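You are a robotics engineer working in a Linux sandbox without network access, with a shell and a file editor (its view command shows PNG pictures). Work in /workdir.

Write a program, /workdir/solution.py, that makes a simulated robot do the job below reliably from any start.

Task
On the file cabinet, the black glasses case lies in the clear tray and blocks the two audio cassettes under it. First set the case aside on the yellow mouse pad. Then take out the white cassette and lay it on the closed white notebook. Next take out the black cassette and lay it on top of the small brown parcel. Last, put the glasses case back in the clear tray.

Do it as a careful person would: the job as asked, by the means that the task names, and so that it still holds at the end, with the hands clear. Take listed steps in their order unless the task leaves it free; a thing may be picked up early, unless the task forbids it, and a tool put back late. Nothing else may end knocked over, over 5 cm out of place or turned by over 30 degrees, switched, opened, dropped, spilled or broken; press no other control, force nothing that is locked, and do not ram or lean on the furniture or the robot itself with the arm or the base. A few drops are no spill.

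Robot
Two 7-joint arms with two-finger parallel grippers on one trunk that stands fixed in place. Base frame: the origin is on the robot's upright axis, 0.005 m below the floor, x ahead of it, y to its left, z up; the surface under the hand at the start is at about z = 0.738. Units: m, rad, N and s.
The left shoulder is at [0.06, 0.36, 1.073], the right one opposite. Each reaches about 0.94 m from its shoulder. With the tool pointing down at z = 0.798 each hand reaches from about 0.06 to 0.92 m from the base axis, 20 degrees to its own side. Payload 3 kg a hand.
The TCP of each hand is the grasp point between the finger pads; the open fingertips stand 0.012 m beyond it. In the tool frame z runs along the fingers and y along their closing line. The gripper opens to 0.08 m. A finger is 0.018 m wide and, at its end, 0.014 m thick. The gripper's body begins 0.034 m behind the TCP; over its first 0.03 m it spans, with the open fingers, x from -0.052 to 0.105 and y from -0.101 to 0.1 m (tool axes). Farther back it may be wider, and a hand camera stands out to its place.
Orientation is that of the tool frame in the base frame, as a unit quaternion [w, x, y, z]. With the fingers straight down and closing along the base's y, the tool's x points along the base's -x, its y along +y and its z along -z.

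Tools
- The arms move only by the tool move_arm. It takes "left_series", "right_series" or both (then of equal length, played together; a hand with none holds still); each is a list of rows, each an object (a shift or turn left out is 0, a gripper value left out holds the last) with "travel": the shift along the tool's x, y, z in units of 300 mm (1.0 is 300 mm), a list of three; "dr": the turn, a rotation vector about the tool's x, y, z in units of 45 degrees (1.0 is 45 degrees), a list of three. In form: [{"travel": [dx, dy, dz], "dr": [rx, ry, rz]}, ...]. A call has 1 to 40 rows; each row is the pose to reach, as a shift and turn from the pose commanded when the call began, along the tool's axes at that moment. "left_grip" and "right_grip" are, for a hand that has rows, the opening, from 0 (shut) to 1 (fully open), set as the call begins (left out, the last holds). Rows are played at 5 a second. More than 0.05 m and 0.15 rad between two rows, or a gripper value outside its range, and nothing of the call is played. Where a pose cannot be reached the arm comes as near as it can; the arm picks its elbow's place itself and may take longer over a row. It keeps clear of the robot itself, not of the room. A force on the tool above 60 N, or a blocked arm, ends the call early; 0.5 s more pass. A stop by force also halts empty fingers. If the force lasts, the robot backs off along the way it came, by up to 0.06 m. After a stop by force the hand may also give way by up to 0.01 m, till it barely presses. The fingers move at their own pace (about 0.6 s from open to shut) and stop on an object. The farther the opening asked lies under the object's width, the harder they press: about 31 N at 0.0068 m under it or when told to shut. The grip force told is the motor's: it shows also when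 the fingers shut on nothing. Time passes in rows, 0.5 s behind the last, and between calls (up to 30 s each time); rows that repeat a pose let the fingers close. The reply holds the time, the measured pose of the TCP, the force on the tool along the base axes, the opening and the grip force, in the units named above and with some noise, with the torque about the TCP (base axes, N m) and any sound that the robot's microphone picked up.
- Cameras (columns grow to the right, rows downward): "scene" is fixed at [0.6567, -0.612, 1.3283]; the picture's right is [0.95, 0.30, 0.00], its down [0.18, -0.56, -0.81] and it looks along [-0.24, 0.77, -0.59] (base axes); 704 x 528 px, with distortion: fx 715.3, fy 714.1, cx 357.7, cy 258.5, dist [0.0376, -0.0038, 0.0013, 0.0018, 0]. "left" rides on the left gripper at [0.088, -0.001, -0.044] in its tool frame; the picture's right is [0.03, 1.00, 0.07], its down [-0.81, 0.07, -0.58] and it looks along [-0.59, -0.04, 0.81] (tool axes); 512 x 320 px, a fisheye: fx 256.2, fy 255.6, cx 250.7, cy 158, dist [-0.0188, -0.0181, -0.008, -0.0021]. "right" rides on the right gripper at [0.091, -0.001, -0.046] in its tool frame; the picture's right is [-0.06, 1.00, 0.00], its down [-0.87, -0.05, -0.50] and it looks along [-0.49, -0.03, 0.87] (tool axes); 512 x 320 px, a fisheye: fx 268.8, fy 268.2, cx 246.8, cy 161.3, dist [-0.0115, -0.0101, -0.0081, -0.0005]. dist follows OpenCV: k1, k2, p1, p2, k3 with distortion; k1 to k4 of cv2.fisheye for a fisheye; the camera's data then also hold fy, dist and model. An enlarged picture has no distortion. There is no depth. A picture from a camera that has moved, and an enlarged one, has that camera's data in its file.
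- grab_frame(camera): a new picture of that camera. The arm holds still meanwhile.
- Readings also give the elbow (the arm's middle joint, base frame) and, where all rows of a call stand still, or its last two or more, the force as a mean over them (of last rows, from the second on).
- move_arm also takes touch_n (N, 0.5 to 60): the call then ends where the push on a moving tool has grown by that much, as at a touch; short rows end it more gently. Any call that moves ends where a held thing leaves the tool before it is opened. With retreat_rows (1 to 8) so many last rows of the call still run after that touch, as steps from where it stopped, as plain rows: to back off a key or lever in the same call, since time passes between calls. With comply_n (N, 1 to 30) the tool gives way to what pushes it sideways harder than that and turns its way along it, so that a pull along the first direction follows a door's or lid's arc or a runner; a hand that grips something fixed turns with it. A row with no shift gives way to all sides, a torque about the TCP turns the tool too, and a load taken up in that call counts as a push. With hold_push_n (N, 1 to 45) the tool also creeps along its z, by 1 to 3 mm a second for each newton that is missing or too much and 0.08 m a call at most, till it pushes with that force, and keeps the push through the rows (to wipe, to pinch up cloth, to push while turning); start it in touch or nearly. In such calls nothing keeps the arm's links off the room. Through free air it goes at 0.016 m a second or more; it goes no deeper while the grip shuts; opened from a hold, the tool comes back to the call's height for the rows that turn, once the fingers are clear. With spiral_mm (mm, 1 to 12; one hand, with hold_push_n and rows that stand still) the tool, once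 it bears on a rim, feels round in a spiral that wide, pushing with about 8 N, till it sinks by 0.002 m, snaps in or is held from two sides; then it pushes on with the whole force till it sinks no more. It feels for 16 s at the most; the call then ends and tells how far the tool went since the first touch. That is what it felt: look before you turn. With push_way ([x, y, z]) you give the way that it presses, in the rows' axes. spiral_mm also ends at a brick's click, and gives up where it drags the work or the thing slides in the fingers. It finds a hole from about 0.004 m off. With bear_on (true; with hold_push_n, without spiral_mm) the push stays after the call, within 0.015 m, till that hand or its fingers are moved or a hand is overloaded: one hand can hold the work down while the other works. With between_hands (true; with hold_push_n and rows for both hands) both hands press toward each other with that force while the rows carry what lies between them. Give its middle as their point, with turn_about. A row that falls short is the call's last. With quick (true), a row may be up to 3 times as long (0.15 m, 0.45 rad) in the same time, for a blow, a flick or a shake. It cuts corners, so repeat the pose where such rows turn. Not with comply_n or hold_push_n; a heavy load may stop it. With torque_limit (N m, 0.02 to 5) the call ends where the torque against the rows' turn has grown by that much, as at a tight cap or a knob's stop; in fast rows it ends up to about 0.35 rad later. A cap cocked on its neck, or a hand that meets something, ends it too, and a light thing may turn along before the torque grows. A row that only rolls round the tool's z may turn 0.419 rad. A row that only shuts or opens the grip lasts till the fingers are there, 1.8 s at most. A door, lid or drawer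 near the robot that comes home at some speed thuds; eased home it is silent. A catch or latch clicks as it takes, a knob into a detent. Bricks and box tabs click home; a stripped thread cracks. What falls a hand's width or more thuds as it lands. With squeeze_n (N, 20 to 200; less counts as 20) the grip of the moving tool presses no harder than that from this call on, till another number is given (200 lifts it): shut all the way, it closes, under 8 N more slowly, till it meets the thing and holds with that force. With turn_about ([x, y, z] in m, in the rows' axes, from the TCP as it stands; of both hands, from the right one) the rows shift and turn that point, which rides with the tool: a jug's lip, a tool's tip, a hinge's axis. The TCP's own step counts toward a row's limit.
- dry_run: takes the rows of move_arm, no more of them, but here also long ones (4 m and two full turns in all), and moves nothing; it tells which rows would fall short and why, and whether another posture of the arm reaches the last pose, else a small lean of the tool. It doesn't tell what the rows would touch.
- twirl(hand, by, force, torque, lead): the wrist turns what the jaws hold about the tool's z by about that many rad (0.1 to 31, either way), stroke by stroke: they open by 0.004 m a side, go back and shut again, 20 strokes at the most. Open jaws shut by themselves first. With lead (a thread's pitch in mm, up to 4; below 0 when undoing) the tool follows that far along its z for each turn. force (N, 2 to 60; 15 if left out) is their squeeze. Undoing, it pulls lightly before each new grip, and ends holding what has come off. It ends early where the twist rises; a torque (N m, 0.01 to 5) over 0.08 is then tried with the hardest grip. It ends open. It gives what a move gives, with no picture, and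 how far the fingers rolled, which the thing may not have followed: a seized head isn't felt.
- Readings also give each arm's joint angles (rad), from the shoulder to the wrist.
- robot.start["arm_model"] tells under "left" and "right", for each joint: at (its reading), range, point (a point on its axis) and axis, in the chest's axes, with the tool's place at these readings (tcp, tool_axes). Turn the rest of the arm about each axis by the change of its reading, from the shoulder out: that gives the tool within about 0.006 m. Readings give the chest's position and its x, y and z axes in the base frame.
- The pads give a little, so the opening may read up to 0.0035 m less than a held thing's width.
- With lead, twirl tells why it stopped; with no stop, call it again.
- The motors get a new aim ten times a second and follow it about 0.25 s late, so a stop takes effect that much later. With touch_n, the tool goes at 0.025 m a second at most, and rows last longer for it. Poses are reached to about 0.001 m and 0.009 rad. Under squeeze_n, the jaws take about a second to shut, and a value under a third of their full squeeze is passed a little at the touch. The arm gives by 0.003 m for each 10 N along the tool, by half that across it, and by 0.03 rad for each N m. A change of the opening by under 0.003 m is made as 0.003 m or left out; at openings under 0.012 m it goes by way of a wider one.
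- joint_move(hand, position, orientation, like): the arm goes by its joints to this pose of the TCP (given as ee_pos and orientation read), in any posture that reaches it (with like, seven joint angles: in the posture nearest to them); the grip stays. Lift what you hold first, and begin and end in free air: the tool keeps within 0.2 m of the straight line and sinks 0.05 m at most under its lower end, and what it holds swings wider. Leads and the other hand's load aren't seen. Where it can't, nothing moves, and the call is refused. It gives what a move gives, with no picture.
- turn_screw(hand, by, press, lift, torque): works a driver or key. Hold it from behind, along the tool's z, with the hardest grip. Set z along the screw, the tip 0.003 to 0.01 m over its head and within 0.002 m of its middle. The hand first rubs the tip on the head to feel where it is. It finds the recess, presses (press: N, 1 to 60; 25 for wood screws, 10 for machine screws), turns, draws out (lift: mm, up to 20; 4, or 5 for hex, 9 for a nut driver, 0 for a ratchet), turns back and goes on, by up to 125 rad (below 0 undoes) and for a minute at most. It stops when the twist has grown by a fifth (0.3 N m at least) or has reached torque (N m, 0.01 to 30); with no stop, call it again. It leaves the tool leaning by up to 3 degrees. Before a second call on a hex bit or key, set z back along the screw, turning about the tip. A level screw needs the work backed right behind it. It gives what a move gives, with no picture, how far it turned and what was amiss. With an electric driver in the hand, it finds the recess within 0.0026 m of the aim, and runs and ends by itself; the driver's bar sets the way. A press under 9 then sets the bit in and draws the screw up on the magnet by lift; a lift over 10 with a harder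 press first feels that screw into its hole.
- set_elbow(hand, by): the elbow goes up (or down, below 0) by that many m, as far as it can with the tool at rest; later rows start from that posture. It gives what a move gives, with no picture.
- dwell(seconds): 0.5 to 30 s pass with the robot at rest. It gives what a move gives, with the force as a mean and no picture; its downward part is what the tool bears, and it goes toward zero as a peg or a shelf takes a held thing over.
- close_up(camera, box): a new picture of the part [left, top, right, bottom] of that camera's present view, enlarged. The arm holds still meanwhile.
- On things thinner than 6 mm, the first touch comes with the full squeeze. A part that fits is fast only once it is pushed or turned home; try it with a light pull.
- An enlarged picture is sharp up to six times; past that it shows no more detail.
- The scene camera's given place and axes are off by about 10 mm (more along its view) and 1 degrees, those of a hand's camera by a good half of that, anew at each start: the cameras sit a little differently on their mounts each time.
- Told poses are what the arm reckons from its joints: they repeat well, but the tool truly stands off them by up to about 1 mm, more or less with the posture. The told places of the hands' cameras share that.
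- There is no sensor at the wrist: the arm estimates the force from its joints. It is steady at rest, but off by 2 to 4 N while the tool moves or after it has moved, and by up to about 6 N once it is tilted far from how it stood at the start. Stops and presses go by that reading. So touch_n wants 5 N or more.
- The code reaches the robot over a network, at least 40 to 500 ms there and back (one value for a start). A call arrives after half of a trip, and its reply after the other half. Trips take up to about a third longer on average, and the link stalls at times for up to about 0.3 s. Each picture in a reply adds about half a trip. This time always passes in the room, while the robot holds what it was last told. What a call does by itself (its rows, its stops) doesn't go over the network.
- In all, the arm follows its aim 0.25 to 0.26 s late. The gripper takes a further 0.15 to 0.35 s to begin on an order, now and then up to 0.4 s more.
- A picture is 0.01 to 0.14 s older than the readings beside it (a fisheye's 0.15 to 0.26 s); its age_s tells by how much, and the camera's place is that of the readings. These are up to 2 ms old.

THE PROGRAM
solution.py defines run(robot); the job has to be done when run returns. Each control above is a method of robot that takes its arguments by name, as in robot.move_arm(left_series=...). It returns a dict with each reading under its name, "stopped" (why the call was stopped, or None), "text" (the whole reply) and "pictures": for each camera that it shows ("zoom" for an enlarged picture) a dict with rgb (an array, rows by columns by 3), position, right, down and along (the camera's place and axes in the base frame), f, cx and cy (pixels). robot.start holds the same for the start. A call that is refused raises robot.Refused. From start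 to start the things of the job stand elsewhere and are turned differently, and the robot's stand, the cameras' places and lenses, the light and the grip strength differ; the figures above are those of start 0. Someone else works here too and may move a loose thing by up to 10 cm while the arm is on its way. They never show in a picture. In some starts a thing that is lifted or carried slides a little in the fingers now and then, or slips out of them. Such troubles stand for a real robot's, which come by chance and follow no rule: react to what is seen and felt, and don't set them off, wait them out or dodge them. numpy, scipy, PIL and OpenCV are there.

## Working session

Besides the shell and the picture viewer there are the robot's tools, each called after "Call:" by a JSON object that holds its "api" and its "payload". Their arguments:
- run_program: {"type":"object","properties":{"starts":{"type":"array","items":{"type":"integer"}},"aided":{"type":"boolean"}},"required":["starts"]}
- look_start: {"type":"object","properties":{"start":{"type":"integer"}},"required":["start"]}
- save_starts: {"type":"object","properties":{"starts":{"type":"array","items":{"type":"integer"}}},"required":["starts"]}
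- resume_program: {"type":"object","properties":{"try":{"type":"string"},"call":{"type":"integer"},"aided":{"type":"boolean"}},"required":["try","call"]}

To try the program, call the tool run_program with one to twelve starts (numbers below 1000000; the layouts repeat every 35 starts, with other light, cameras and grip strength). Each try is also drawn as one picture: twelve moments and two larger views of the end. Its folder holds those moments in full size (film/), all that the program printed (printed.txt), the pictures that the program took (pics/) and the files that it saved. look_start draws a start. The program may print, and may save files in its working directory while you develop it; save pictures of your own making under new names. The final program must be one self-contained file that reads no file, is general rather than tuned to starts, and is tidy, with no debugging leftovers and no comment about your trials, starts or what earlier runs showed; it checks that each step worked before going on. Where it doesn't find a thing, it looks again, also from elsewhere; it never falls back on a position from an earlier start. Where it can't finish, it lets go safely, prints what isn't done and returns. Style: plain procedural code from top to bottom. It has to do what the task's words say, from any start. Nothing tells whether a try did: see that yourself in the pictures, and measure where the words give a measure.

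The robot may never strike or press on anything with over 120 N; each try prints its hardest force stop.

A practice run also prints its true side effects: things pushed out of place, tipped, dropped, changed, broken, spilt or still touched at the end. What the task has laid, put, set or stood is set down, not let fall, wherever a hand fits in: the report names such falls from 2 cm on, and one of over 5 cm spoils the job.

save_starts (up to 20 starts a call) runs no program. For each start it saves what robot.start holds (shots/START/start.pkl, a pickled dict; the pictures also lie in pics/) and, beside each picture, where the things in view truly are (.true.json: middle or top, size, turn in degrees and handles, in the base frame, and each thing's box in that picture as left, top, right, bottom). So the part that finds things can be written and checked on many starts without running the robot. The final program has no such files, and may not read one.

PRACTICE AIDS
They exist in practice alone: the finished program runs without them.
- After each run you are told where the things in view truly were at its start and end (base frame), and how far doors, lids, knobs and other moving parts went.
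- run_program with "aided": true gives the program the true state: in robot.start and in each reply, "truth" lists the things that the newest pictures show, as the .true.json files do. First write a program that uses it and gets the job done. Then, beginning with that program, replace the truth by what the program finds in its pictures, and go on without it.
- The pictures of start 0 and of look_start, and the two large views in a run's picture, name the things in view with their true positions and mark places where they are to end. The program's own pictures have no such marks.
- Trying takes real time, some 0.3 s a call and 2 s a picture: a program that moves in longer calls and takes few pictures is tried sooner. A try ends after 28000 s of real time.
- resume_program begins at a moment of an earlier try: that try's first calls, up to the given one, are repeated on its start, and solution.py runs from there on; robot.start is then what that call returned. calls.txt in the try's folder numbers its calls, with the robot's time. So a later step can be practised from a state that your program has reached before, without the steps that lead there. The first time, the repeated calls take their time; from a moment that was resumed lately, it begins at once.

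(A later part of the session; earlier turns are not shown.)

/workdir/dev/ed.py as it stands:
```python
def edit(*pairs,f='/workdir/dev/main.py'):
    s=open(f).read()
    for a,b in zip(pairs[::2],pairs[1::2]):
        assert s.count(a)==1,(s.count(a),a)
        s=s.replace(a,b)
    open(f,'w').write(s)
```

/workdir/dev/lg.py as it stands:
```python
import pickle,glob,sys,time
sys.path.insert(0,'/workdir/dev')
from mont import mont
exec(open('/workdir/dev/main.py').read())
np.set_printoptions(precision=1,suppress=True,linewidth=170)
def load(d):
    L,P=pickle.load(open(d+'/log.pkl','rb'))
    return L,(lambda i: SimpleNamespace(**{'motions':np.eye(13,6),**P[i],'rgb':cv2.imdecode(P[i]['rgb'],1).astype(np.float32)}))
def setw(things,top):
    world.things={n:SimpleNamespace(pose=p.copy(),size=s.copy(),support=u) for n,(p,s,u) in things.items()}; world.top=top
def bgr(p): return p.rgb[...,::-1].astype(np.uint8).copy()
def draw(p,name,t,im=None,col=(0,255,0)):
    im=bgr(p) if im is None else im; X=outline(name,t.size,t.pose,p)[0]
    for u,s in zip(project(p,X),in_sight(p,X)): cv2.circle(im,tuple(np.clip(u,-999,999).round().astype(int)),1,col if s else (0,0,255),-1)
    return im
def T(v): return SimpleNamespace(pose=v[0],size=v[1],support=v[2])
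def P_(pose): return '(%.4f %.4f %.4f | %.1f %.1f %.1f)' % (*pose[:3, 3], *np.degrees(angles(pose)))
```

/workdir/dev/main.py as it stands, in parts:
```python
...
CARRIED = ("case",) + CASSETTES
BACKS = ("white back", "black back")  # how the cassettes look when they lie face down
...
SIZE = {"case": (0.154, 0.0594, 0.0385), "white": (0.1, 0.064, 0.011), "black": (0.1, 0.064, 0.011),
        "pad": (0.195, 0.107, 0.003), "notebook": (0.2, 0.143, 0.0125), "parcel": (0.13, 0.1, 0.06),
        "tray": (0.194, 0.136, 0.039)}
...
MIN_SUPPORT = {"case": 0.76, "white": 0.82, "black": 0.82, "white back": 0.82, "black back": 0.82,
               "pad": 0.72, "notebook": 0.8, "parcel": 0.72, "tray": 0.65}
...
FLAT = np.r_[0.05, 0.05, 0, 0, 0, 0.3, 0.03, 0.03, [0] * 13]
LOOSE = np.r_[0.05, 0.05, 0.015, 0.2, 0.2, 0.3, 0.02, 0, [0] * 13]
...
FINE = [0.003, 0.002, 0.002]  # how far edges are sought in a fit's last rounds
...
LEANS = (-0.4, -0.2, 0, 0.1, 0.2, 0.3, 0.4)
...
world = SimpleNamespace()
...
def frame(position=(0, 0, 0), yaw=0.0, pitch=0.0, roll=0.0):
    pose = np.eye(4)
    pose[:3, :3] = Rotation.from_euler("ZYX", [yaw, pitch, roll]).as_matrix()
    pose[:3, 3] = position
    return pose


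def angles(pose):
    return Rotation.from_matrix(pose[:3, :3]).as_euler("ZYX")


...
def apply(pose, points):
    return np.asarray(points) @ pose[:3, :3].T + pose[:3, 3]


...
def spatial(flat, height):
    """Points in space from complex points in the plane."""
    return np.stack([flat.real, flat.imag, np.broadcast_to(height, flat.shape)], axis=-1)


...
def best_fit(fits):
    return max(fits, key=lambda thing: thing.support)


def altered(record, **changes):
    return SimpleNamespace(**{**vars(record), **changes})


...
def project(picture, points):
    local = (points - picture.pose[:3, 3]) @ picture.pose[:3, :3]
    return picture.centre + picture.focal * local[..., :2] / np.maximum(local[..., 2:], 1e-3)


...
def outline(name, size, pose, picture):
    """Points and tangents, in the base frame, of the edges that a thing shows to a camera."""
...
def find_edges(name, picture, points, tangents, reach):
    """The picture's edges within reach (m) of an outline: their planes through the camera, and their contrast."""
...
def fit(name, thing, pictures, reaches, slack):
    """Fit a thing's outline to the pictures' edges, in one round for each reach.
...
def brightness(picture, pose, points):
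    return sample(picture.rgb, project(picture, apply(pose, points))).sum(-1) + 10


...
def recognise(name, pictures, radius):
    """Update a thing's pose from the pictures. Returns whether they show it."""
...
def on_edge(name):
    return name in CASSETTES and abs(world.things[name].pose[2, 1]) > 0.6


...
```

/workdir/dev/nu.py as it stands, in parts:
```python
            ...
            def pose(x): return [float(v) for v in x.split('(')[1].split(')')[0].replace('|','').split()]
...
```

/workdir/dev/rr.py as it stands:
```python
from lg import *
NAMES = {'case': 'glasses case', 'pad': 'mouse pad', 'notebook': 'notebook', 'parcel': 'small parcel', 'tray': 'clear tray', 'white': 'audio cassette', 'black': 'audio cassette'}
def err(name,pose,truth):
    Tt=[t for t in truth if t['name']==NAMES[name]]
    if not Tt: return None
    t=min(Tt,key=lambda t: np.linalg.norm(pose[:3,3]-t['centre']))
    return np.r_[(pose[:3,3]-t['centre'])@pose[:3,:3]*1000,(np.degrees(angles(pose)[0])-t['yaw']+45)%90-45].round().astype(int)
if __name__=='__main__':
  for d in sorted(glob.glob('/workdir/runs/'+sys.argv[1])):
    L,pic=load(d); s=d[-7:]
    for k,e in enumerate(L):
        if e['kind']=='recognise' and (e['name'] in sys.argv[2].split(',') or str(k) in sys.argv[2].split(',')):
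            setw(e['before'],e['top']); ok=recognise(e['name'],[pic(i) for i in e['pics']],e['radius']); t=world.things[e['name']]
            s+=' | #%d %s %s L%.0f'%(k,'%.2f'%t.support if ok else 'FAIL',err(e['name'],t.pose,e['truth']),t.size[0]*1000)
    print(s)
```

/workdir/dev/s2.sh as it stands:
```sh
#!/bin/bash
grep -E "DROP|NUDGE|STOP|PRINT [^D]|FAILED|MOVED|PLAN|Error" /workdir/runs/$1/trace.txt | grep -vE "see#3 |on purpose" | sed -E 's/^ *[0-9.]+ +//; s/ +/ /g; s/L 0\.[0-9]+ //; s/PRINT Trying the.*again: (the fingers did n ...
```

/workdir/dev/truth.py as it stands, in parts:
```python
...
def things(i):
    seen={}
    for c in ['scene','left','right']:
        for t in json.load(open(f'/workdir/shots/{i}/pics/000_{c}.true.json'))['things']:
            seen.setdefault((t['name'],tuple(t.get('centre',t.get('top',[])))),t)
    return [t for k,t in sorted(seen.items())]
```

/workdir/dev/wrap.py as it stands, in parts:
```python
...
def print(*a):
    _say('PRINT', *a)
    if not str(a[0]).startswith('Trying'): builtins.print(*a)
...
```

View /workdir/tmp/a.png

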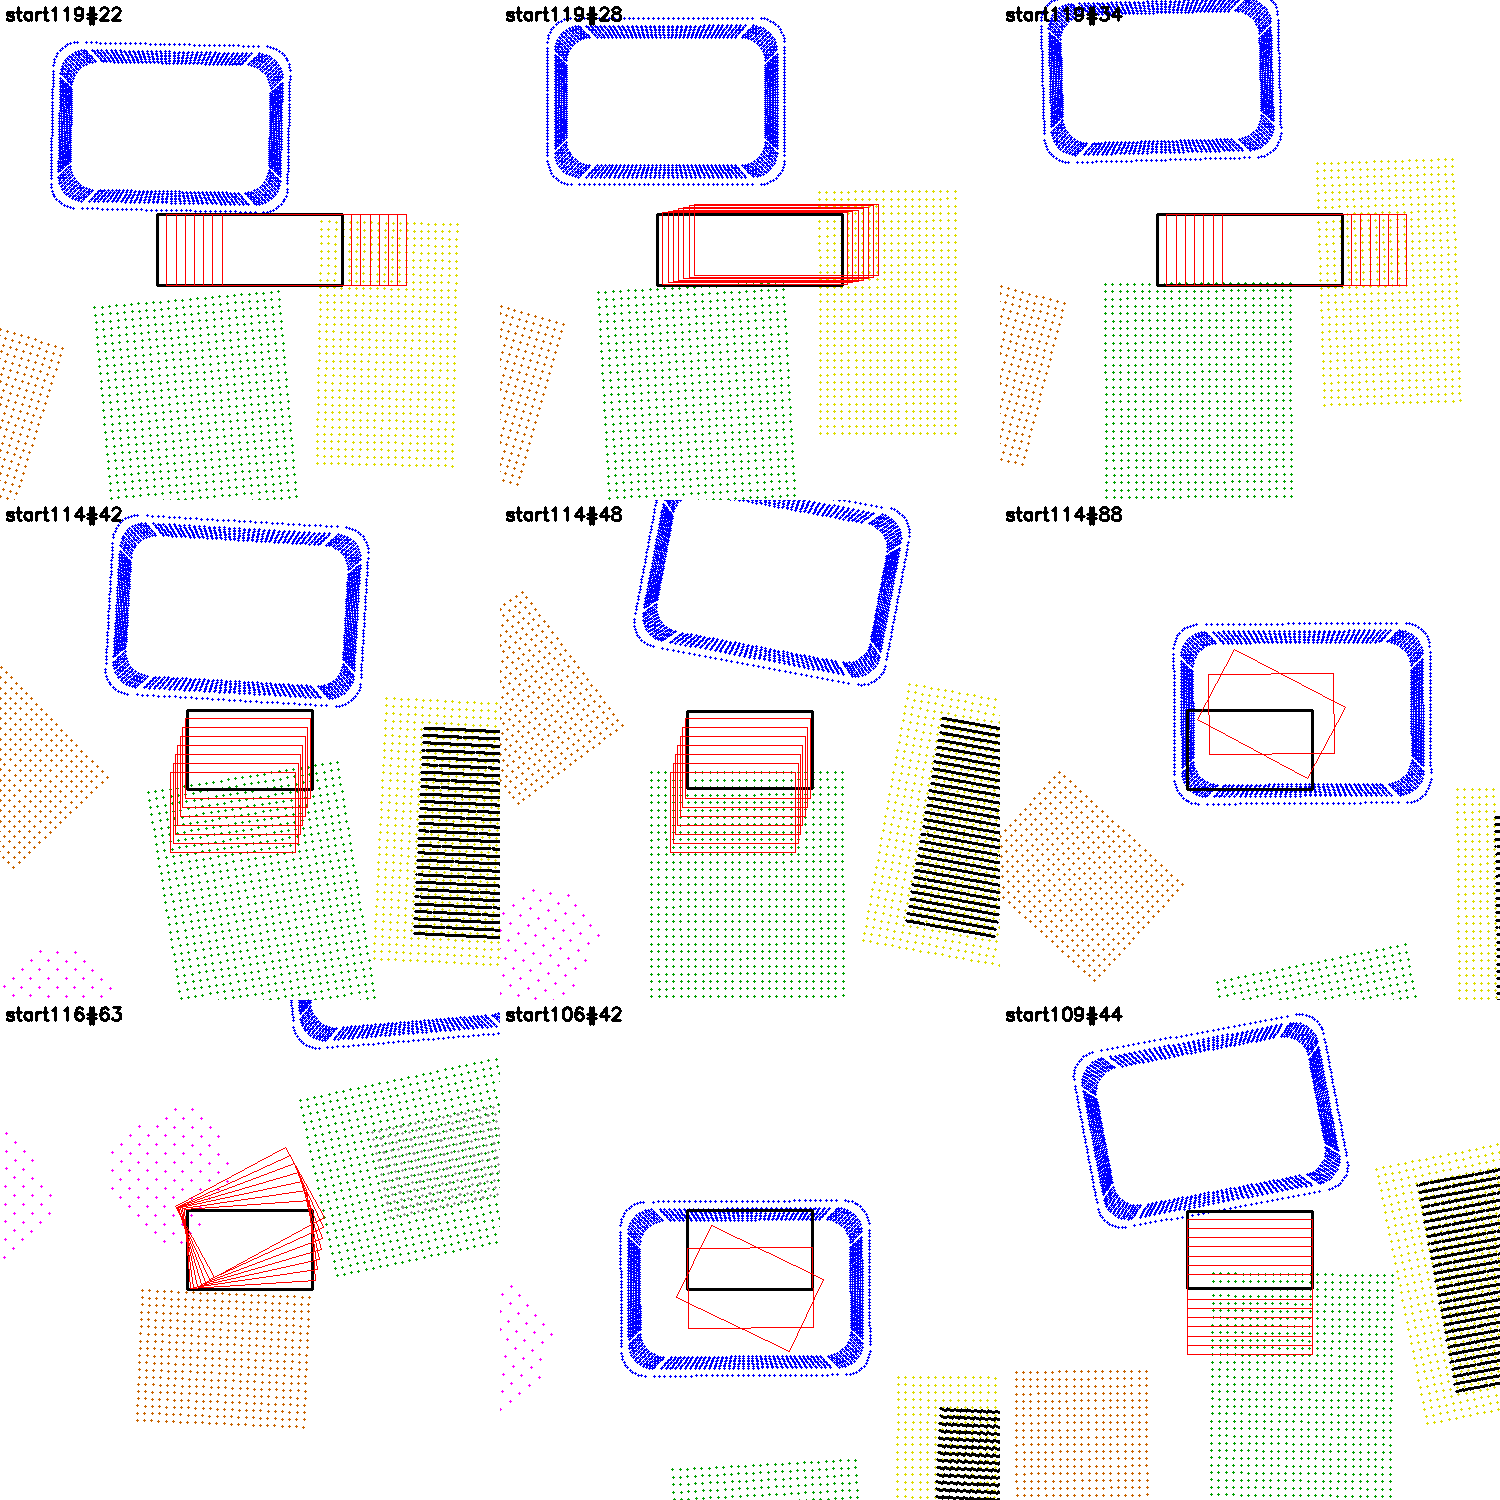

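```bash
cd /workdir/dev && cat > bb.py <<'EOF'
from rr import *
od=detect; best={}
def detect(name,*a):
    t=od(name,*a); best[name]=max(best.get(name,0),t.support); return t
for a in sys.argv[1:]:
    d,r=a.split(':'); lo,hi=map(int,r.split('-')); L,pic=load('/workdir/runs/'+d)
    for k in range(lo,hi+1):
        e=L[k]
        if e['kind']=='recognise' and e['name']=='black' and e['radius']<0.3:
            best.clear(); t0=time.time(); setw(e['before'],e['top']); P=[pic(i) for i in e['pics']]; ok=recognise('black',P,e['radius']); t=world.things['black']
            print(d[-3:],k,int(e['ok']),int(ok),[round(float(b),2) for b in best.values()],P_(t.pose) if ok else '',err('black',t.pose,e['truth']) if ok else '',flush=True)
EOF
python3 - <<'EOF'
from ed import edit
edit('''    """Whether a match lies inside the cabinet, or is the other cassette, a label or the writing pad under the tray."""
    if thing.pose[2, 3] - np.linalg.norm(thing.pose[2, :3] * thing.size / 2) < world.top - 0.007:
        return True
''','''    """Whether a match can't lie that way, or is the other cassette, a label or the writing pad under the tray."""
    lowest = thing.pose[2, 3] - np.linalg.norm(thing.pose[2, :3] * thing.size / 2) - world.top
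    if not -0.007 < lowest < SIZE["parcel"][2] + 0.02 or abs(thing.pose[2, 0]) > 0.9:
        return True
''',
'''if other in CARRIED and other != name and thing.support]''','''if other in CARRIED + ("parcel",) and other != name and thing.support]''')
EOF
(python3 bb.py 034_start109:64-99 > ../tmp/o1 &  python3 bb.py 034_start117:62-109 > ../tmp/o2; wait); cat ../tmp/o1 ../tmp/o2
```

```text
109 64 1 1 [] (0.7450 -0.1672 0.7365 | -139.5 0.3 -0.0) [-1 -1 -1 -1]
109 65 0 0 []  
109 66 0 0 []  
109 67 1 1 [] (0.7771 -0.0191 0.7274 | -154.5 -2.3 -0.9) [ -93 -120   -8  -15]
109 73 0 0 []  
109 74 1 0 []  
109 80 1 1 [] (0.7850 -0.0308 0.7275 | -131.0 -0.1 -1.4) [-1  1 -1  0]
109 81 0 1 [] (0.7534 -0.0254 0.7274 | -145.8 -0.3 -1.6) [ 22 -22  -2 -15]
109 82 1 1 [] (0.7533 -0.0250 0.7291 | -146.2 -0.5 -5.3) [ 22 -22  -2 -15]
109 88 0 1 [] (0.7532 -0.0254 0.7281 | -146.3 -1.1 -3.7) [ 23 -22  -3 -15]
109 89 0 0 []  
109 90 1 1 [] (0.7543 -0.0261 0.7271 | -146.1 -0.2 -3.0) [ 22 -21  -3 -15]
109 96 0 0 []  
109 97 0 0 []  
109 98 1 1 [] (0.7543 -0.0259 0.7269 | -146.1 -0.6 -2.4) [ 22 -21  -3 -15]
117 62 1 1 [] (0.8018 -0.0639 0.7479 | -133.0 -0.4 0.0) [0 0 0 0]
117 63 1 1 [] (0.7760 0.0814 0.7386 | -122.7 1.6 -1.4) [ 1  2 -2  0]
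117 69 1 1 [] (0.7793 0.0889 0.7360 | -123.0 -2.0 -0.1) [-7  0 -5  0]
117 70 1 1 [] (0.7761 0.0844 0.7384 | -123.4 -2.1 0.5) [-2  0 -3  0]
117 76 0 0 []  
117 77 0 0 []  
117 78 1 1 [] (0.7759 0.0865 0.7416 | -124.7 -3.5 -3.6) [-3 -1  1 -2]
117 84 0 0 []  
117 85 0 0 []  
117 86 1 1 [] (0.7760 0.0863 0.7408 | -125.1 -3.8 -3.4) [-3 -1  0 -2]
117 92 1 1 [] (0.7761 0.0834 0.7390 | -123.0 -2.0 -0.8) [-1  1 -2  0]
117 93 1 1 [] (0.7758 0.0836 0.7387 | -123.4 -2.3 0.6) [-1  0 -2  0]
117 99 0 0 []  
117 100 0 0 []  
117 101 1 1 [] (0.7758 0.0866 0.7411 | -125.0 -3.5 -3.6) [-3 -1  0 -2]
117 107 0 0 []  
117 108 0 0 []  
117 109 1 1 [] (0.7758 0.0860 0.7408 | -125.0 -3.8 -3.1) [-3 -1  0 -2]
```

```bash
cd /workdir/dev && cat > bb2.py <<'EOF'
from rr import *
ims=[]
for d,ref,ks in (('034_start117',93,(63,69,76,77,78)),('034_start109',90,(82,89,90))):
    L,pic=load('/workdir/runs/'+d); t=T(L[ref]['after']['black']); top=L[ref]['top']
    t.pose=frame([*t.pose[:2,3],top+0.0055],angles(t.pose)[0])
    for k in ks:
        for i in L[k]['pics']:
            p=pic(i); c=project(p,t.pose[:3,3]); s=150/(0.065*p.focal/np.linalg.norm(t.pose[:3,3]-p.pose[:3,3]))
            M=np.array([[s,0,150-s*c[0]],[0,s,120-s*c[1]]]); im=cv2.warpAffine(np.clip(bgr(p)*1.5,0,255).astype(np.uint8),M,(300,240))
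            cv2.putText(im,'%s#%d'%(d[-3:],k),(3,14),0,0.5,(0,255,0),1); ims.append(im)
ims=ims[:15]
while len(ims)%5: ims.append(ims[0]*0)
cv2.imwrite('/workdir/tmp/a.png',np.vstack([np.hstack(ims[i:i+5]) for i in range(0,len(ims),5)]))
EOF
python3 bb2.py
```

```text
(no output)
```

View /workdir/tmp/a.png

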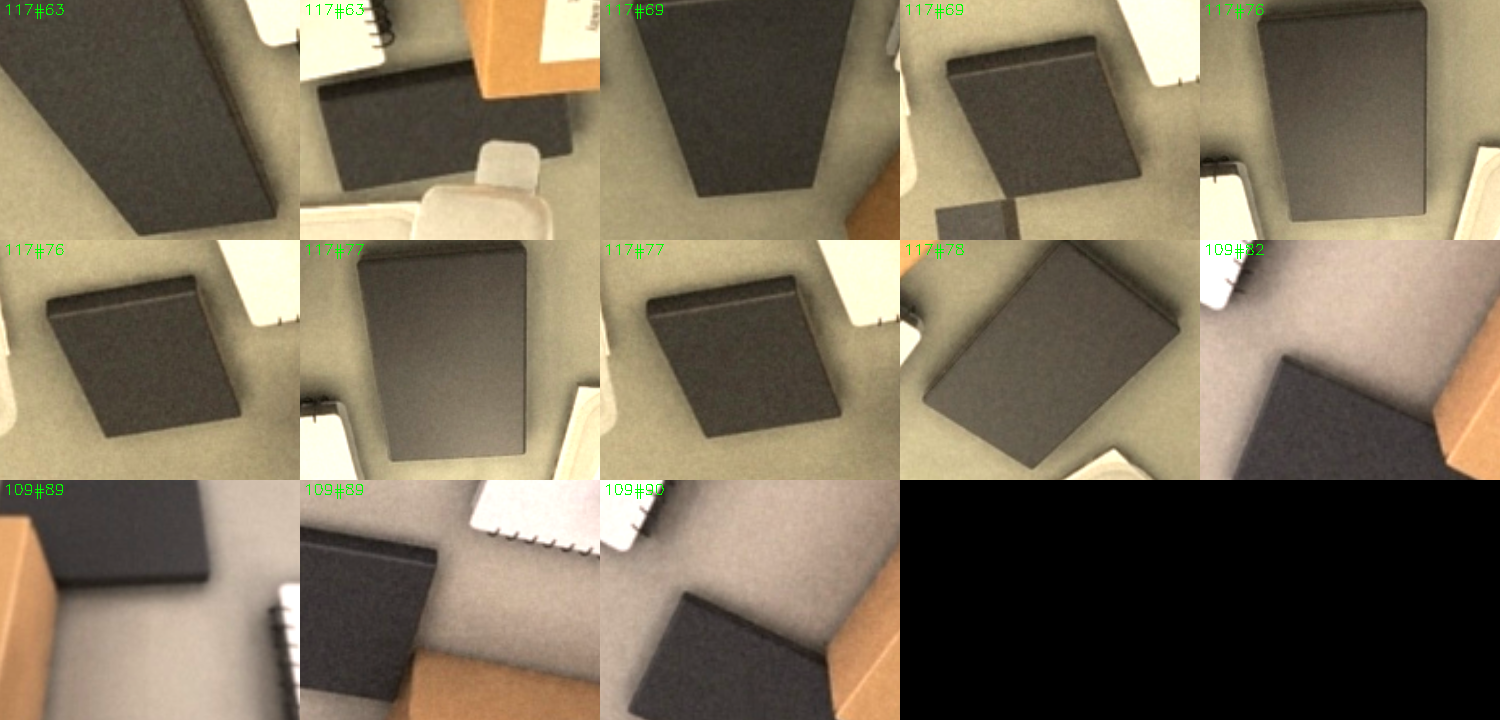

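```bash
cd /workdir/dev && cat > bb3.py <<'EOF'
from rr import *
L,pic=load('/workdir/runs/034_start117'); t=T(L[93]['after']['black']); top=L[93]['top']; setw(L[76]['before'],top)
P=[pic(i) for k in (76,77,78) for i in L[k]['pics']]
print([(x['centre'],x.get('tilt'),x['size']) for x in L[78]['truth'] if x['name']=='audio cassette'], top)
for size in ((.1,.064,.011),(.1,.064,.013),(.1,.064,.009),(.102,.065,.011),(.098,.063,.011),(.098,.063,.013)):
    u=fit('black back',altered(t,size=np.array(size)),P,[.008,.004]+FINE,LOOSE)[0]
    print(size,'%.2f'%u.support,P_(u.pose),err('black',u.pose,L[78]['truth']))
u=fit('black back',t,P,[.008,.004]+FINE,LOOSE)[0]
for p in P:
    X,Tn=outline('black back',u.size,u.pose,p); pl,c=find_edges('black back',p,X,Tn,0.004); g=(pl*(X-p.pose[:3,3])).sum(1)*1000
    print(np.median(g.reshape(4,-1),1),np.median(c.reshape(4,-1),1),(apply(np.linalg.inv(u.pose),X)[::20,2]<0)*1, round(p.focal/np.linalg.norm(X[0]-p.pose[:3,3])))
EOF
python3 bb3.py
```

```text
[([0.603, 0.082, 0.753], 0, [0.1, 0.064, 0.011]), ([0.775, 0.083, 0.741], 180, [0.1, 0.064, 0.011])] 0.7346076143784193
(0.1, 0.064, 0.011) 0.86 (0.7757 0.0843 0.7393 | -123.4 -1.4 0.0) [-2  0 -2  0]
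(0.1, 0.064, 0.013) 0.85 (0.7761 0.0851 0.7386 | -123.4 -2.4 -0.1) [-2  0 -2  0]
(0.1, 0.064, 0.009) 0.83 (0.7753 0.0837 0.7399 | -123.3 -0.7 0.3) [-1  0 -1  0]
(0.102, 0.065, 0.011) 0.83 (0.7760 0.0849 0.7387 | -123.4 -2.0 -0.1) [-2  0 -2  0]
(0.098, 0.063, 0.011) 0.81 (0.7753 0.0836 0.7400 | -123.2 -0.7 0.2) [-1  0 -1  0]
(0.098, 0.063, 0.013) 0.85 (0.7758 0.0846 0.7392 | -123.4 -1.9 0.1) [-2  0 -2  0]
[-0.   0.2  0.2  0.6] [13.8 12.3  3.7  7.9] [0 0 1 0] 1222
[-0.  -0.9 -0.3  3.9] [16.7 13.7 18.2  7.1] [1 0 0 1] 1270
[0.1 0.3 0.2 0.4] [14.2 13.1  3.9  8.6] [0 0 1 0] 1221
[ 0.1 -0.9 -0.3 -0. ] [16.4 13.8 17.6  5.9] [1 0 0 1] 1270
[-0.7  0.6 -0.9  0. ] [16.4 11.8  5.2  5.8] [0 0 1 1] 1118
```

```bash
cd /workdir/dev && python3 - <<'EOF'
from ed import edit
edit('''        dark, light = np.percentile(brightness(picture, thing.pose, spatial(spots, thing.size[2] / 2)), (5, 95))
        return dark < 0.75 * light
''','''        shades = brightness(picture, thing.pose, spatial(spots, thing.size[2] / 2))
        dark, middling, light = np.percentile(shades, (5, 60, 95))
        return dark < 0.75 * light if name == "white back" else dark < 0.55 * middling
''','''"white back": 1.5, "black back": 4,''','''"white back": 1.5, "black back": 2.5,''',
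'''"white back": 0.82, "black back": 0.82,''','''"white back": 0.82, "black back": 0.78,''')
EOF
(python3 bb.py 034_start109:64-99 > ../tmp/o1 &  python3 bb.py 034_start117:62-109 > ../tmp/o2; wait); cat ../tmp/o1 ../tmp/o2 | sed 's/\[\] //'; grep -E "NUDGE|DROP|PLAN|see#[0-9]+ black [01]" ../runs/034_start109/trace.txt | sed -n '/DROP black/,$p' | head -16 | sed -E 's/ +/ /g' | cut -c1-120
```

```text
109 64 1 1 (0.7450 -0.1672 0.7365 | -139.5 0.3 -0.0) [-1 -1 -1 -1]
109 65 0 1 (0.7795 -0.0211 0.7253 | -154.1 0.4 -2.0) [ -95 -117  -16  -15]
109 66 0 1 (0.7774 -0.0201 0.7273 | -155.5 -0.9 -4.7) [ -91 -120  -18  -17]
109 67 1 1 (0.7771 -0.0191 0.7275 | -154.5 -2.3 -0.8) [ -93 -120   -7  -16]
109 73 0 1 (0.7840 -0.0299 0.7269 | -131.0 -0.2 0.9) [-1 -1 -2  0]
109 74 1 1 (0.7852 -0.0322 0.7270 | -131.4 -0.3 -2.6) [ 0  2 -2  0]
109 80 1 1 (0.7850 -0.0308 0.7275 | -131.0 -0.2 -1.4) [-1  1 -1  0]
109 81 0 1 (0.7534 -0.0254 0.7274 | -145.8 -0.3 -1.6) [ 22 -22  -2 -15]
109 82 1 1 (0.7537 -0.0255 0.7269 | -145.9 0.6 -3.2) [ 22 -21  -3 -15]
109 88 0 1 (0.7532 -0.0254 0.7280 | -146.2 -1.1 -3.1) [ 22 -22  -3 -15]
109 89 0 1 (0.7534 -0.0253 0.7277 | -146.1 -1.1 -3.0) [ 22 -22  -3 -15]
109 90 1 1 (0.7549 -0.0266 0.7254 | -145.8 0.6 -2.0) [ 22 -20  -4 -15]
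109 96 0 1 (0.7533 -0.0254 0.7282 | -146.1 -0.9 -2.9) [ 22 -22  -2 -15]
109 97 0 1 (0.7534 -0.0254 0.7283 | -146.1 -0.9 -2.9) [ 22 -22  -2 -15]
109 98 1 1 (0.7544 -0.0260 0.7268 | -146.1 -0.6 -2.3) [ 22 -21  -3 -15]
117 62 1 1 (0.8018 -0.0639 0.7479 | -133.0 -0.4 0.0) [0 0 0 0]
117 63 1 1 (0.7760 0.0814 0.7386 | -122.7 1.5 -1.4) [ 1  2 -2  0]
117 69 1 1 (0.7792 0.0889 0.7360 | -123.0 -2.1 -0.1) [-7  0 -5  0]
117 70 1 1 (0.7761 0.0844 0.7384 | -123.4 -2.1 0.6) [-2  0 -3  0]
117 76 0 1 (0.7757 0.0841 0.7393 | -123.2 -1.2 0.5) [-1  0 -2  0]
117 77 0 1 (0.7757 0.0843 0.7393 | -123.2 -1.2 0.4) [-2  0 -2  0]
117 78 1 1 (0.7759 0.0864 0.7416 | -124.7 -3.6 -3.7) [-3 -1  1 -2]
117 84 0 1 (0.7756 0.0844 0.7391 | -122.9 -1.2 1.0) [-2  0 -2  0]
117 85 0 1 (0.7756 0.0843 0.7392 | -122.8 -1.0 0.9) [-1  0 -2  0]
117 86 1 1 (0.7760 0.0863 0.7408 | -125.1 -3.8 -3.5) [-3 -1  0 -2]
117 92 1 1 (0.7771 0.0854 0.7373 | -123.3 -2.4 0.8) [-3  0 -4  0]
117 93 1 1 (0.7758 0.0836 0.7387 | -123.5 -2.3 0.8) [-1  0 -2  0]
117 99 0 1 (0.7755 0.0842 0.7393 | -123.2 -1.2 0.5) [-1  0 -2  0]
117 100 0 1 (0.7756 0.0844 0.7393 | -123.2 -1.2 0.4) [-1  0 -2  0]
117 101 1 1 (0.7758 0.0866 0.7411 | -125.0 -3.5 -3.6) [-3 -1  0 -2]
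117 107 0 1 (0.7757 0.0842 0.7392 | -122.7 -1.0 0.8) [-1  0 -2  0]
117 108 0 1 (0.7757 0.0843 0.7392 | -122.9 -1.1 0.9) [-1  0 -2  0]
117 109 1 1 (0.7758 0.0860 0.7408 | -125.0 -3.8 -3.1) [-3 -1  0 -2]
 381.8 DROP black call 279
 416.1 see#67 black 0.84 (0.7772 -0.0191 0.7272 | -154.5 -2.3 -0.8) L 0.100 MOVED 0.119 ERR [ -93 -120 -8] yaw -16 tilt 
 426.6 PLAN#72 NONE black call 305
 426.6 NUDGE 8 (-0.0089 0.0154 0.0000 | 57.3 0.0 0.0) 4.7s
 462.9 see#74 black 0.83 (0.7851 -0.0321 0.7271 | -131.5 -0.4 -2.6) L 0.100 ERR [ 0 2 -2] yaw -0 tilt 180
 471.0 PLAN#79 black parcel right call 325 (0.0000 0.0000 0.0107 | 180.0 -11.5 0.0) cost 3.02 0.54 room -0.003 0.048 fin
 477.8 see#80 black 0.82 (0.7850 -0.0309 0.7276 | -131.0 -0.2 -1.4) L 0.100 ERR [-1 1 -1] yaw 0 tilt 180
 497.1 DROP black call 336
 508.6 see#82 black 0.88 (0.7183 -0.0080 0.8023 | -74.1 -85.9 18.6) L 0.100 MOVED 0.048 ERR [ 70 -40 61] yaw -33 tilt 18
 516.1 PLAN#87 black parcel left call 354 (0.0000 0.0000 0.0110 | 180.0 -17.2 0.0) cost 0.19 0.06 room 0.017 0.045 finge
 548.1 see#90 black 0.95 (0.7108 -0.0037 0.7985 | 157.2 -82.4 148.7) L 0.100 ERR [ 79 -38 57] yaw 18 tilt 180
 554.2 PLAN#95 black parcel left call 374 (0.0100 -0.0000 0.0113 | 180.0 -22.9 0.0) cost 0.14 0.07 room 0.020 0.046 fing
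 588.6 see#98 black 0.89 (0.7544 -0.0259 0.7269 | -146.1 -0.7 -2.3) L 0.100 MOVED 0.087 ERR [ 22 -21 -3] yaw -15 tilt 18
 599.9 PLAN#103 NONE black call 394
 599.9 NUDGE 8 (-0.0116 0.0201 0.0000 | 28.6 0.0 0.0) 13.2s
 670.2 see#108 black 0.96 (0.7759 -0.0340 0.7213 | -124.0 0.6 -0.6) L 0.100 ERR [-3 1 -8] yaw -0 tilt 180
```

```bash
cd /workdir/dev && python3 - <<'EOF'
from ed import edit
edit('''    best = best_fit(fits)
    if name == "case":
        turn = strap''','''    best = best_fit(fits)
    level = world.top + best.size[2] / 2
    if name in BACKS and best.pose[2, 3] < level + 0.002:  # so low down, it lies flat on the cabinet
        flat = altered(best, pose=frame([*best.pose[:2, 3], level], angles(best.pose)[0]))
        return fit(name, flat, pictures, [coarse] + FINE, FLAT)[0]
    if name == "case":
        turn = strap''')
EOF
(python3 bb.py 034_start109:64-90 > ../tmp/o1 &  python3 bb.py 034_start117:62-92 > ../tmp/o2; wait); cat ../tmp/o1 ../tmp/o2 | sed 's/\[\] //'; awk 'length>120{print FILENAME": "FNR}' main.py
```

```text
109 64 1 1 (0.7450 -0.1672 0.7365 | -139.5 0.3 -0.0) [-1 -1 -1 -1]
109 65 0 0  
109 66 0 0  
109 67 1 1 (0.7764 -0.0190 0.7286 | 26.2 0.0 0.0) [ 94 120  -8 -15]
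109 73 0 0  
109 74 1 1 (0.7825 -0.0269 0.7374 | -132.5 -2.0 -8.3) [-2 -5  8 -2]
109 80 1 1 (0.7846 -0.0312 0.7286 | 49.0 0.0 0.0) [ 0 -1  0  0]
109 81 0 1 (0.7530 -0.0256 0.7286 | -145.9 0.0 0.0) [ 23 -22   0 -15]
109 82 1 1 (0.7528 -0.0245 0.7286 | 34.1 0.0 0.0) [-22  23   0 -15]
109 88 0 1 (0.7531 -0.0254 0.7286 | 34.4 0.0 0.0) [-22  22   0 -15]
109 89 0 1 (0.7533 -0.0252 0.7286 | 34.6 0.0 0.0) [-22  22   0 -14]
109 90 1 1 (0.7534 -0.0254 0.7286 | 34.1 0.0 0.0) [-22  22   0 -15]
117 62 1 1 (0.8018 -0.0639 0.7479 | -133.0 -0.4 0.0) [0 0 0 0]
117 63 1 1 (0.7745 0.0821 0.7401 | 55.5 0.0 0.0) [-1  0 -1 -1]
117 69 1 1 (0.7762 0.0831 0.7401 | 56.4 0.0 0.0) [ 1 -1 -1 -1]
117 70 1 1 (0.7761 0.0822 0.7450 | -121.9 -7.8 -2.7) [1 1 4 1]
117 76 0 1 (0.7758 0.0842 0.7401 | -123.2 0.0 0.0) [-1  0 -1  0]
117 77 0 1 (0.7757 0.0843 0.7401 | -123.2 0.0 0.0) [-2  0 -1  0]
117 78 1 1 (0.7748 0.0846 0.7401 | -123.1 0.0 0.0) [-1 -1 -1  0]
117 84 0 1 (0.7757 0.0845 0.7401 | -123.1 0.0 0.0) [-2  0 -1  0]
117 85 0 1 (0.7757 0.0844 0.7401 | -122.9 0.0 0.0) [-2  0 -1  0]
117 86 1 1 (0.7750 0.0850 0.7401 | -123.5 0.0 0.0) [-2 -1 -1 -1]
117 92 1 1 (0.7742 0.0844 0.7446 | -125.8 -8.5 2.3) [ 0 -1  4 -3]
main.py: 873
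```

```bash
cd /workdir/dev && python3 - <<'EOF'
from ed import edit
edit('''    level = world.top + best.size[2] / 2
    if name in BACKS and best.pose[2, 3] < level + 0.002:  # so low down, it lies flat on the cabinet
        flat = altered(best, pose=frame([*best.pose[:2, 3], level], angles(best.pose)[0]))
        return fit(name, flat, pictures, [coarse] + FINE, FLAT)[0]
''','',
'''    fallen = [frame([*known.pose[:2, 3], world.top + known.size[2] / 2 + level], angles(known.pose)[0], pitch, roll)
''','''    lowest = world.top + known.size[2] / 2
    fallen = [frame([*known.pose[:2, 3], lowest + level], angles(known.pose)[0], pitch, roll)
''',
'''        if thing.support > MIN_SUPPORT[look]:
''','''        if thing.support > MIN_SUPPORT[look]:
            if look in BACKS and thing.pose[2, 3] < lowest + 0.002:  # so low down, it lies flat on the cabinet
                flat = altered(thing, pose=frame([*thing.pose[:2, 3], lowest], angles(thing.pose)[0]))
                thing = fit(look, flat, pictures, [0.008] + FINE, FLAT)[0]
''',
'''    for quarter, lean, aside in product(range(4), LEANS, [0] if name == "case" or on_edge(name) else (0, -0.018, 0.018)):
''','''    asides = (0,) if name == "case" or on_edge(name) else (0, -0.018, 0.018)
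    for quarter, lean, aside in product(range(4), LEANS, asides):
''')
EOF
(python3 bb.py 034_start109:64-82 > ../tmp/o1 &  python3 bb.py 034_start117:62-92 > ../tmp/o2; wait); cat ../tmp/o1 ../tmp/o2 | sed 's/\[\] //'; awk 'length>120{print FILENAME": "FNR}' main.py; cp main.py main_v8.py; (cat main.py wrap.py drop.py; echo SEED=2) > ../solution.py
```

```text
109 64 1 1 (0.7450 -0.1672 0.7365 | -139.5 0.3 -0.0) [-1 -1 -1 -1]
109 65 0 1 (0.7767 -0.0189 0.7286 | -155.4 0.0 0.0) [ -91 -122   -8  -16]
109 66 0 1 (0.7764 -0.0186 0.7286 | -154.0 0.0 0.0) [ -94 -120   -8  -15]
109 67 1 1 (0.7764 -0.0190 0.7286 | -153.8 0.0 0.0) [ -94 -120   -8  -15]
109 73 0 1 (0.7841 -0.0309 0.7286 | -130.0 0.0 0.0) [0 0 0 1]
109 74 1 1 (0.7843 -0.0315 0.7286 | -130.7 0.0 0.0) [0 1 0 0]
109 80 1 1 (0.7846 -0.0312 0.7286 | -131.0 0.0 0.0) [0 1 0 0]
109 81 0 1 (0.7530 -0.0256 0.7286 | -145.9 0.0 0.0) [ 23 -22   0 -15]
109 82 1 1 (0.7528 -0.0245 0.7286 | -145.9 0.0 0.0) [ 22 -23   0 -15]
117 62 1 1 (0.8018 -0.0639 0.7479 | -133.0 -0.4 0.0) [0 0 0 0]
117 63 1 1 (0.7745 0.0821 0.7401 | -124.5 0.0 0.0) [ 1  0 -1 -1]
117 69 1 1 (0.7783 0.0864 0.7401 | -124.3 0.0 0.0) [-5  1 -1 -1]
117 70 1 1 (0.7757 0.0841 0.7401 | -123.1 0.0 0.0) [-1  0 -1  0]
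117 76 0 1 (0.7758 0.0842 0.7401 | -123.2 0.0 0.0) [-1  0 -1  0]
117 77 0 1 (0.7757 0.0843 0.7401 | -123.2 0.0 0.0) [-2  0 -1  0]
117 78 1 1 (0.7748 0.0846 0.7401 | -123.1 0.0 0.0) [-1 -1 -1  0]
117 84 0 1 (0.7757 0.0845 0.7401 | -123.1 0.0 0.0) [-2  0 -1  0]
117 85 0 1 (0.7757 0.0844 0.7401 | -122.9 0.0 0.0) [-2  0 -1  0]
117 86 1 1 (0.7750 0.0850 0.7401 | -123.5 0.0 0.0) [-2 -1 -1 -1]
117 92 1 1 (0.7759 0.0832 0.7401 | -123.5 0.0 0.0) [-1  1 -1  0]
```

Call:
{"api": "run_program", "payload": {"starts": [109,114,116,119,117,110], "aided": true}}

```text
start 109: the program ran to its end; ended at 786 s after 513 calls; force stops 1, the hardest at 60 N; side effects: none; picture: runs/035_start109/film.png
truly, at the start (base frame, m): glasses case middle [0.745, -0.167, 0.774], turned -138.0 degrees; mouse pad middle [0.498, -0.16, 0.725], turned -48.0 degrees; audio cassette middle [0.745, -0.167, 0.748], turned -138.0 degrees; notebook middle [0.572, -0.005, 0.729], turned -150.0 degrees; audio cassette middle [0.745, -0.167, 0.737], turned -138.0 degrees; small parcel middle [0.7, 0.118, 0.753], turned -59.0 degrees; clear tray middle [0.746, -0.167, 0.748], turned -48.0 degrees; writing pad middle [0.717, -0.21, 0.725], turned -48.0 degrees
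truly, at the end (base frame, m): 
Done: the cassettes lie on the notebook and the parcel, and the glasses case is back in the tray.

start 114: the program ran to its end; ended at 926 s after 643 calls; force stops 2, the hardest at 60 N; side effects: statement pad was pushed out of place; picture: runs/035_start114/film.png
truly, at the start (base frame, m): glasses case middle [0.755, -0.026, 0.778], turned -137.0 degrees; mouse pad middle [0.507, -0.024, 0.729], turned -47.0 degrees; audio cassette middle [0.755, -0.026, 0.753], turned -137.0 degrees; notebook middle [0.576, 0.127, 0.734], turned -125.0 degrees; audio cassette middle [0.755, -0.026, 0.742], turned -137.0 degrees; small parcel middle [0.799, 0.196, 0.758], turned 0.0 degrees; clear tray middle [0.756, -0.025, 0.752], turned -47.0 degrees; supplement bottle middle [0.633, 0.305, 0.781], turned 92.0 degrees; supplement bottle middle [0.713, 0.373, 0.775], turned 110.0 degrees; writing pad middle [0.727, -0.07, 0.73], turned -47.0 degrees
truly, at the end (base frame, m): glasses case middle [0.785, -0.069, 0.756], turned -111.0 degrees; mouse pad middle [0.507, -0.024, 0.729], turned -47.0 degrees; audio cassette middle [0.56, 0.137, 0.746], turned 145.0 degrees; notebook middle [0.561, 0.139, 0.734], turned -126.0 degrees; audio cassette middle [0.834, 0.191, 0.793], turned -175.0 degrees; small parcel middle [0.832, 0.191, 0.758], turned 5.0 degrees; clear tray middle [0.776, -0.065, 0.752], turned -21.0 degrees; fabric bundle middle [0.313, 0.763, 1.151], turned -49.0 degrees; fabric bundle middle [0.313, 0.765, 1.131], turned -46.0 degrees; fabric bundle middle [0.312, 0.765, 1.111], turned -47.0 degrees
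Done: the cassettes lie on the notebook and the parcel, and the glasses case is back in the tray.

start 116: the program ran to its end; ended at 631 s after 454 calls; force stops 0; side effects: none; picture: runs/035_start116/film.png
truly, at the start (base frame, m): glasses case middle [0.762, -0.078, 0.786], turned -129.0 degrees; mouse pad middle [0.516, -0.112, 0.739], turned -39.0 degrees; audio cassette middle [0.762, -0.078, 0.761], turned -129.0 degrees; notebook middle [0.623, 0.012, 0.743], turned 148.0 degrees; audio cassette middle [0.762, -0.078, 0.75], turned -129.0 degrees; small parcel middle [0.63, 0.252, 0.767], turned 44.0 degrees; clear tray middle [0.761, -0.079, 0.761], turned -39.0 degrees; supplement bottle middle [0.768, 0.184, 0.784], turned 98.0 degrees; supplement bottle middle [0.847, 0.303, 0.79], turned -84.0 degrees; writing pad middle [0.741, -0.125, 0.739], turned -39.0 degrees
truly, at the end (base frame, m): glasses case middle [0.766, -0.083, 0.764], turned -134.0 degrees; mouse pad middle [0.516, -0.112, 0.739], turned -39.0 degrees; audio cassette middle [0.617, 0.016, 0.755], turned -122.0 degrees; notebook middle [0.618, 0.016, 0.743], turned 148.0 degrees; audio cassette middle [0.624, 0.255, 0.803], turned -133.0 degrees; small parcel middle [0.623, 0.255, 0.767], turned 47.0 degrees; clear tray middle [0.762, -0.076, 0.761], turned -39.0 degrees; fabric bundle middle [0.268, 0.711, 1.16], turned -41.0 degrees; fabric bundle middle [0.267, 0.713, 1.14], turned -37.0 degrees; fabric bundle middle [0.267, 0.713, 1.12], turned -39.0 degrees
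Done: the cassettes lie on the notebook and the parcel, and the glasses case is back in the tray.

start 119: the program ran to its end; ended at 835 s after 506 calls; force stops 0; side effects: none; picture: runs/035_start119/film.png
truly, at the start (base frame, m): glasses case middle [0.763, 0.015, 0.773], turned -129.0 degrees; mouse pad middle [0.518, -0.018, 0.726], turned -39.0 degrees; audio cassette middle [0.763, 0.015, 0.749], turned -129.0 degrees; notebook middle [0.562, 0.143, 0.731], turned -123.0 degrees; audio cassette middle [0.763, 0.015, 0.738], turned -129.0 degrees; small parcel middle [0.678, 0.274, 0.755], turned -55.0 degrees; clear tray middle [0.762, 0.012, 0.748], turned -39.0 degrees; writing pad middle [0.742, -0.032, 0.727], turned -39.0 degrees
truly, at the end (base frame, m): glasses case middle [0.78, 0.009, 0.751], turned -135.0 degrees; mouse pad middle [0.515, -0.022, 0.726], turned -39.0 degrees; audio cassette middle [0.537, 0.165, 0.743], turned 147.0 degrees; notebook middle [0.537, 0.165, 0.731], turned -124.0 degrees; audio cassette middle [0.679, 0.272, 0.79], turned 125.0 degrees; small parcel middle [0.678, 0.274, 0.755], turned -55.0 degrees; clear tray middle [0.775, 0.01, 0.748], turned -41.0 degrees
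Done: the cassettes lie on the notebook and the parcel, and the glasses case is back in the tray.

start 117: the program ran to its end; ended at 607 s after 433 calls; force stops 0; side effects: none; picture: runs/035_start117/film.png
truly, at the start (base frame, m): glasses case middle [0.788, -0.056, 0.783], turned -130.0 degrees; mouse pad middle [0.542, -0.086, 0.737], turned -40.0 degrees; audio cassette middle [0.788, -0.056, 0.759], turned -130.0 degrees; notebook middle [0.604, 0.083, 0.742], turned -121.0 degrees; audio cassette middle [0.788, -0.056, 0.748], turned -130.0 degrees; small parcel middle [0.702, 0.216, 0.765], turned -41.0 degrees; clear tray middle [0.786, -0.059, 0.758], turned -40.0 degrees; writing pad middle [0.766, -0.103, 0.737], turned -40.0 degrees
truly, at the end (base frame, m): glasses case middle [0.789, -0.062, 0.762], turned 48.0 degrees; mouse pad middle [0.542, -0.086, 0.737], turned -40.0 degrees; audio cassette middle [0.601, 0.082, 0.753], turned -31.0 degrees; notebook middle [0.603, 0.084, 0.742], turned -121.0 degrees; audio cassette middle [0.702, 0.216, 0.801], turned 138.0 degrees; small parcel middle [0.702, 0.216, 0.765], turned -41.0 degrees; clear tray middle [0.793, -0.063, 0.758], turned -42.0 degrees; fabric bundle middle [0.287, 0.718, 1.158], turned -41.0 degrees; fabric bundle middle [0.287, 0.72, 1.138], turned -38.0 degrees; fabric bundle middle [0.286, 0.72, 1.118], turned -40.0 degrees
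Done: the cassettes lie on the notebook and the parcel, and the glasses case is back in the tray.

start 110: the program ran to its end; ended at 398 s after 270 calls; force stops 0; side effects: statement pad was pushed out of place; cassette was dropped, not set down; picture: runs/035_start110/film.png
truly, at the start (base frame, m): glasses case middle [0.676, -0.169, 0.79], turned 176.0 degrees; mouse pad middle [0.422, 0.114, 0.743], turned 48.0 degrees; audio cassette middle [0.676, -0.169, 0.765], turned 176.0 degrees; notebook middle [0.679, 0.058, 0.748], turned -177.0 degrees; audio cassette middle [0.676, -0.169, 0.754], turned 176.0 degrees; small parcel middle [0.867, -0.009, 0.771], turned -71.0 degrees; clear tray middle [0.674, -0.169, 0.764], turned -94.0 degrees; writing pad middle [0.625, -0.178, 0.743], turned -94.0 degrees; junior shampoo bottle flip lid middle [0.89, -0.206, 0.941], turned to -0.0 degrees (shut 0.0, open 150.0); junior shampoo bottle middle [0.89, -0.206, 0.838], turned 137.0 degrees; bundle of envelopes middle [0.566, -0.693, 0.795], turned -102.0 degrees
truly, at the end (base frame, m): glasses case middle [0.429, 0.109, 0.763], turned -132.0 degrees; mouse pad middle [0.422, 0.114, 0.743], turned 48.0 degrees; audio cassette middle [0.547, -0.077, 0.749], turned -171.0 degrees; notebook middle [0.679, 0.063, 0.748], turned -178.0 degrees; audio cassette middle [0.606, -0.162, 0.754], turned -170.0 degrees; small parcel middle [0.867, -0.009, 0.771], turned -71.0 degrees; clear tray middle [0.605, -0.165, 0.764], turned -79.0 degrees
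truly, parts that move: junior shampoo bottle flip lid turns from 0 (shut) to 150 (open) degrees: -0 at the start, -0 to -0 on the way, -0 at the end
Beginning the step again: the white cassette could not be brought to the notebook
Stopped: the white cassette could not be brought to the notebook.
Not done: white cassette to the notebook; black cassette to the parcel; glasses case to the tray
```

```bash
cd /workdir/dev; ./s2.sh 035_start110 | head -40; echo; ./s2.sh 035_start114 | sed -n '/DROP black/,$p' | head -60; echo; grep -B4 "STOP" ../runs/035_start109/trace.txt | cut -c1-150
```

```text
PLAN#15 case pad right call 88 (.000 -.005 .002 | 180.0 .0 .0)  room .031 .054 finger .011 
DROP case call 99
see#17 case .95 (.575 -.072 .759 | 179.9 .9 -6.9) MOVED .063 
PLAN#22 case pad right call 114 (.020 -.005 .002 | 180.0 .0 .0)  room .011 .054 finger .004 
PLAN#35 white notebook right call 164 (.000 .000 .009 | 180.0 .0 .0)  room .023 .028 finger .006 
DROP white call 175
see#37 white .98 (.684 -.073 .746 | -178.5 -.4 2.7) MOVED .078 
PLAN#42 NONE white call 190
NUDGE 8 (.150 .000 .000 | .0 .0 .0) 
see#43 white .99 (.546 -.076 .749 | -170.7 -.0 3.6) MOVED .012 
see#47 tray .81 (.604 -.164 .764 | 11.2 .0 .0) MOVED .069 
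PLAN#48 NONE white call 208
PLAN#51 NONE white call 224
PRINT Beginning the step again: the white cassette could not be brought to the notebook
PLAN#59 NONE white call 252
PLAN#62 NONE white call 268
PRINT Stopped: the white cassette could not be brought to the notebook.
PRINT Not done: white cassette to the notebook; black cassette to the parcel; glasses case to the tray

DROP black call 363
see#93 black .98 (.817 .155 .793 | -140.2 -.8 .3) MOVED .026 
PLAN#98 black parcel left call 377 (.000 .000 .009 | 180.0 .0 .0)  room .049 .048 finger .004 
DROP black call 388
see#100 black .97 (.772 .029 .760 | -141.3 22.1 .2) MOVED .058 
PLAN#105 NONE black call 402
NUDGE 2 (.035 -.000 .000 | .0 .0 .0) 
see#106 black .98 (.758 .018 .741 | -141.3 -.9 .3) MOVED .025 
see#110 tray .80 (.745 -.030 .750 | 38.8 .0 .0) MOVED .011 
PLAN#111 NONE black call 419
NUDGE 3 (.016 .029 .000 | .1 .0 .0) 
see#116 tray .83 (.760 -.053 .750 | 55.0 .0 .0) MOVED .027 
PLAN#117 NONE black call 436
PLAN#120 black parcel left call 452 (-.030 .000 .011 | 180.0 -17.2 .0)  room .007 .031 finger -.003 
RETRY 
PLAN#127 NONE black call 474
NUDGE 3 (.004 .019 .000 | 17.4 .0 .0) 
see#132 tray .81 (.771 -.065 .750 | 67.4 .0 .0) MOVED .020 
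PLAN#133 black white right call 491 (-.030 .000 .010 | 180.0 -11.5 .0)  room .012 .043 finger -.000 
see#135 white FAILED (.559 .136 .747 | 144.6 -.6 .0) 
PLAN#143 black parcel left call 527 (.010 -.000 .009 | 180.0 .0 .0)  room .037 .048 finger .004 
PLAN#156 case tray right call 577 (.000 -.005 .002 | 180.0 .0 .0)  room .050 .018 finger .008 
DROP case call 590
see#158 case .94 (.638 -.046 .764 | 128.9 15.9 -6.5) MOVED .047 
PLAN#163 case tray right call 604 (.000 -.005 .002 | 180.0 .0 .0)  room .042 .019 finger .019 

 322.2   feel [ 0.2  0.4 -0.5] 
 324.9   feel [-0.1  0.1  1. ] 
 326.8   grip 0.0631 of 0.0640 force 36.1 call 218
 326.8   carry height 0.042
 326.8   STOP call 219 stopped in row 10 (left hand): the held thing left the tool; the comma []
```

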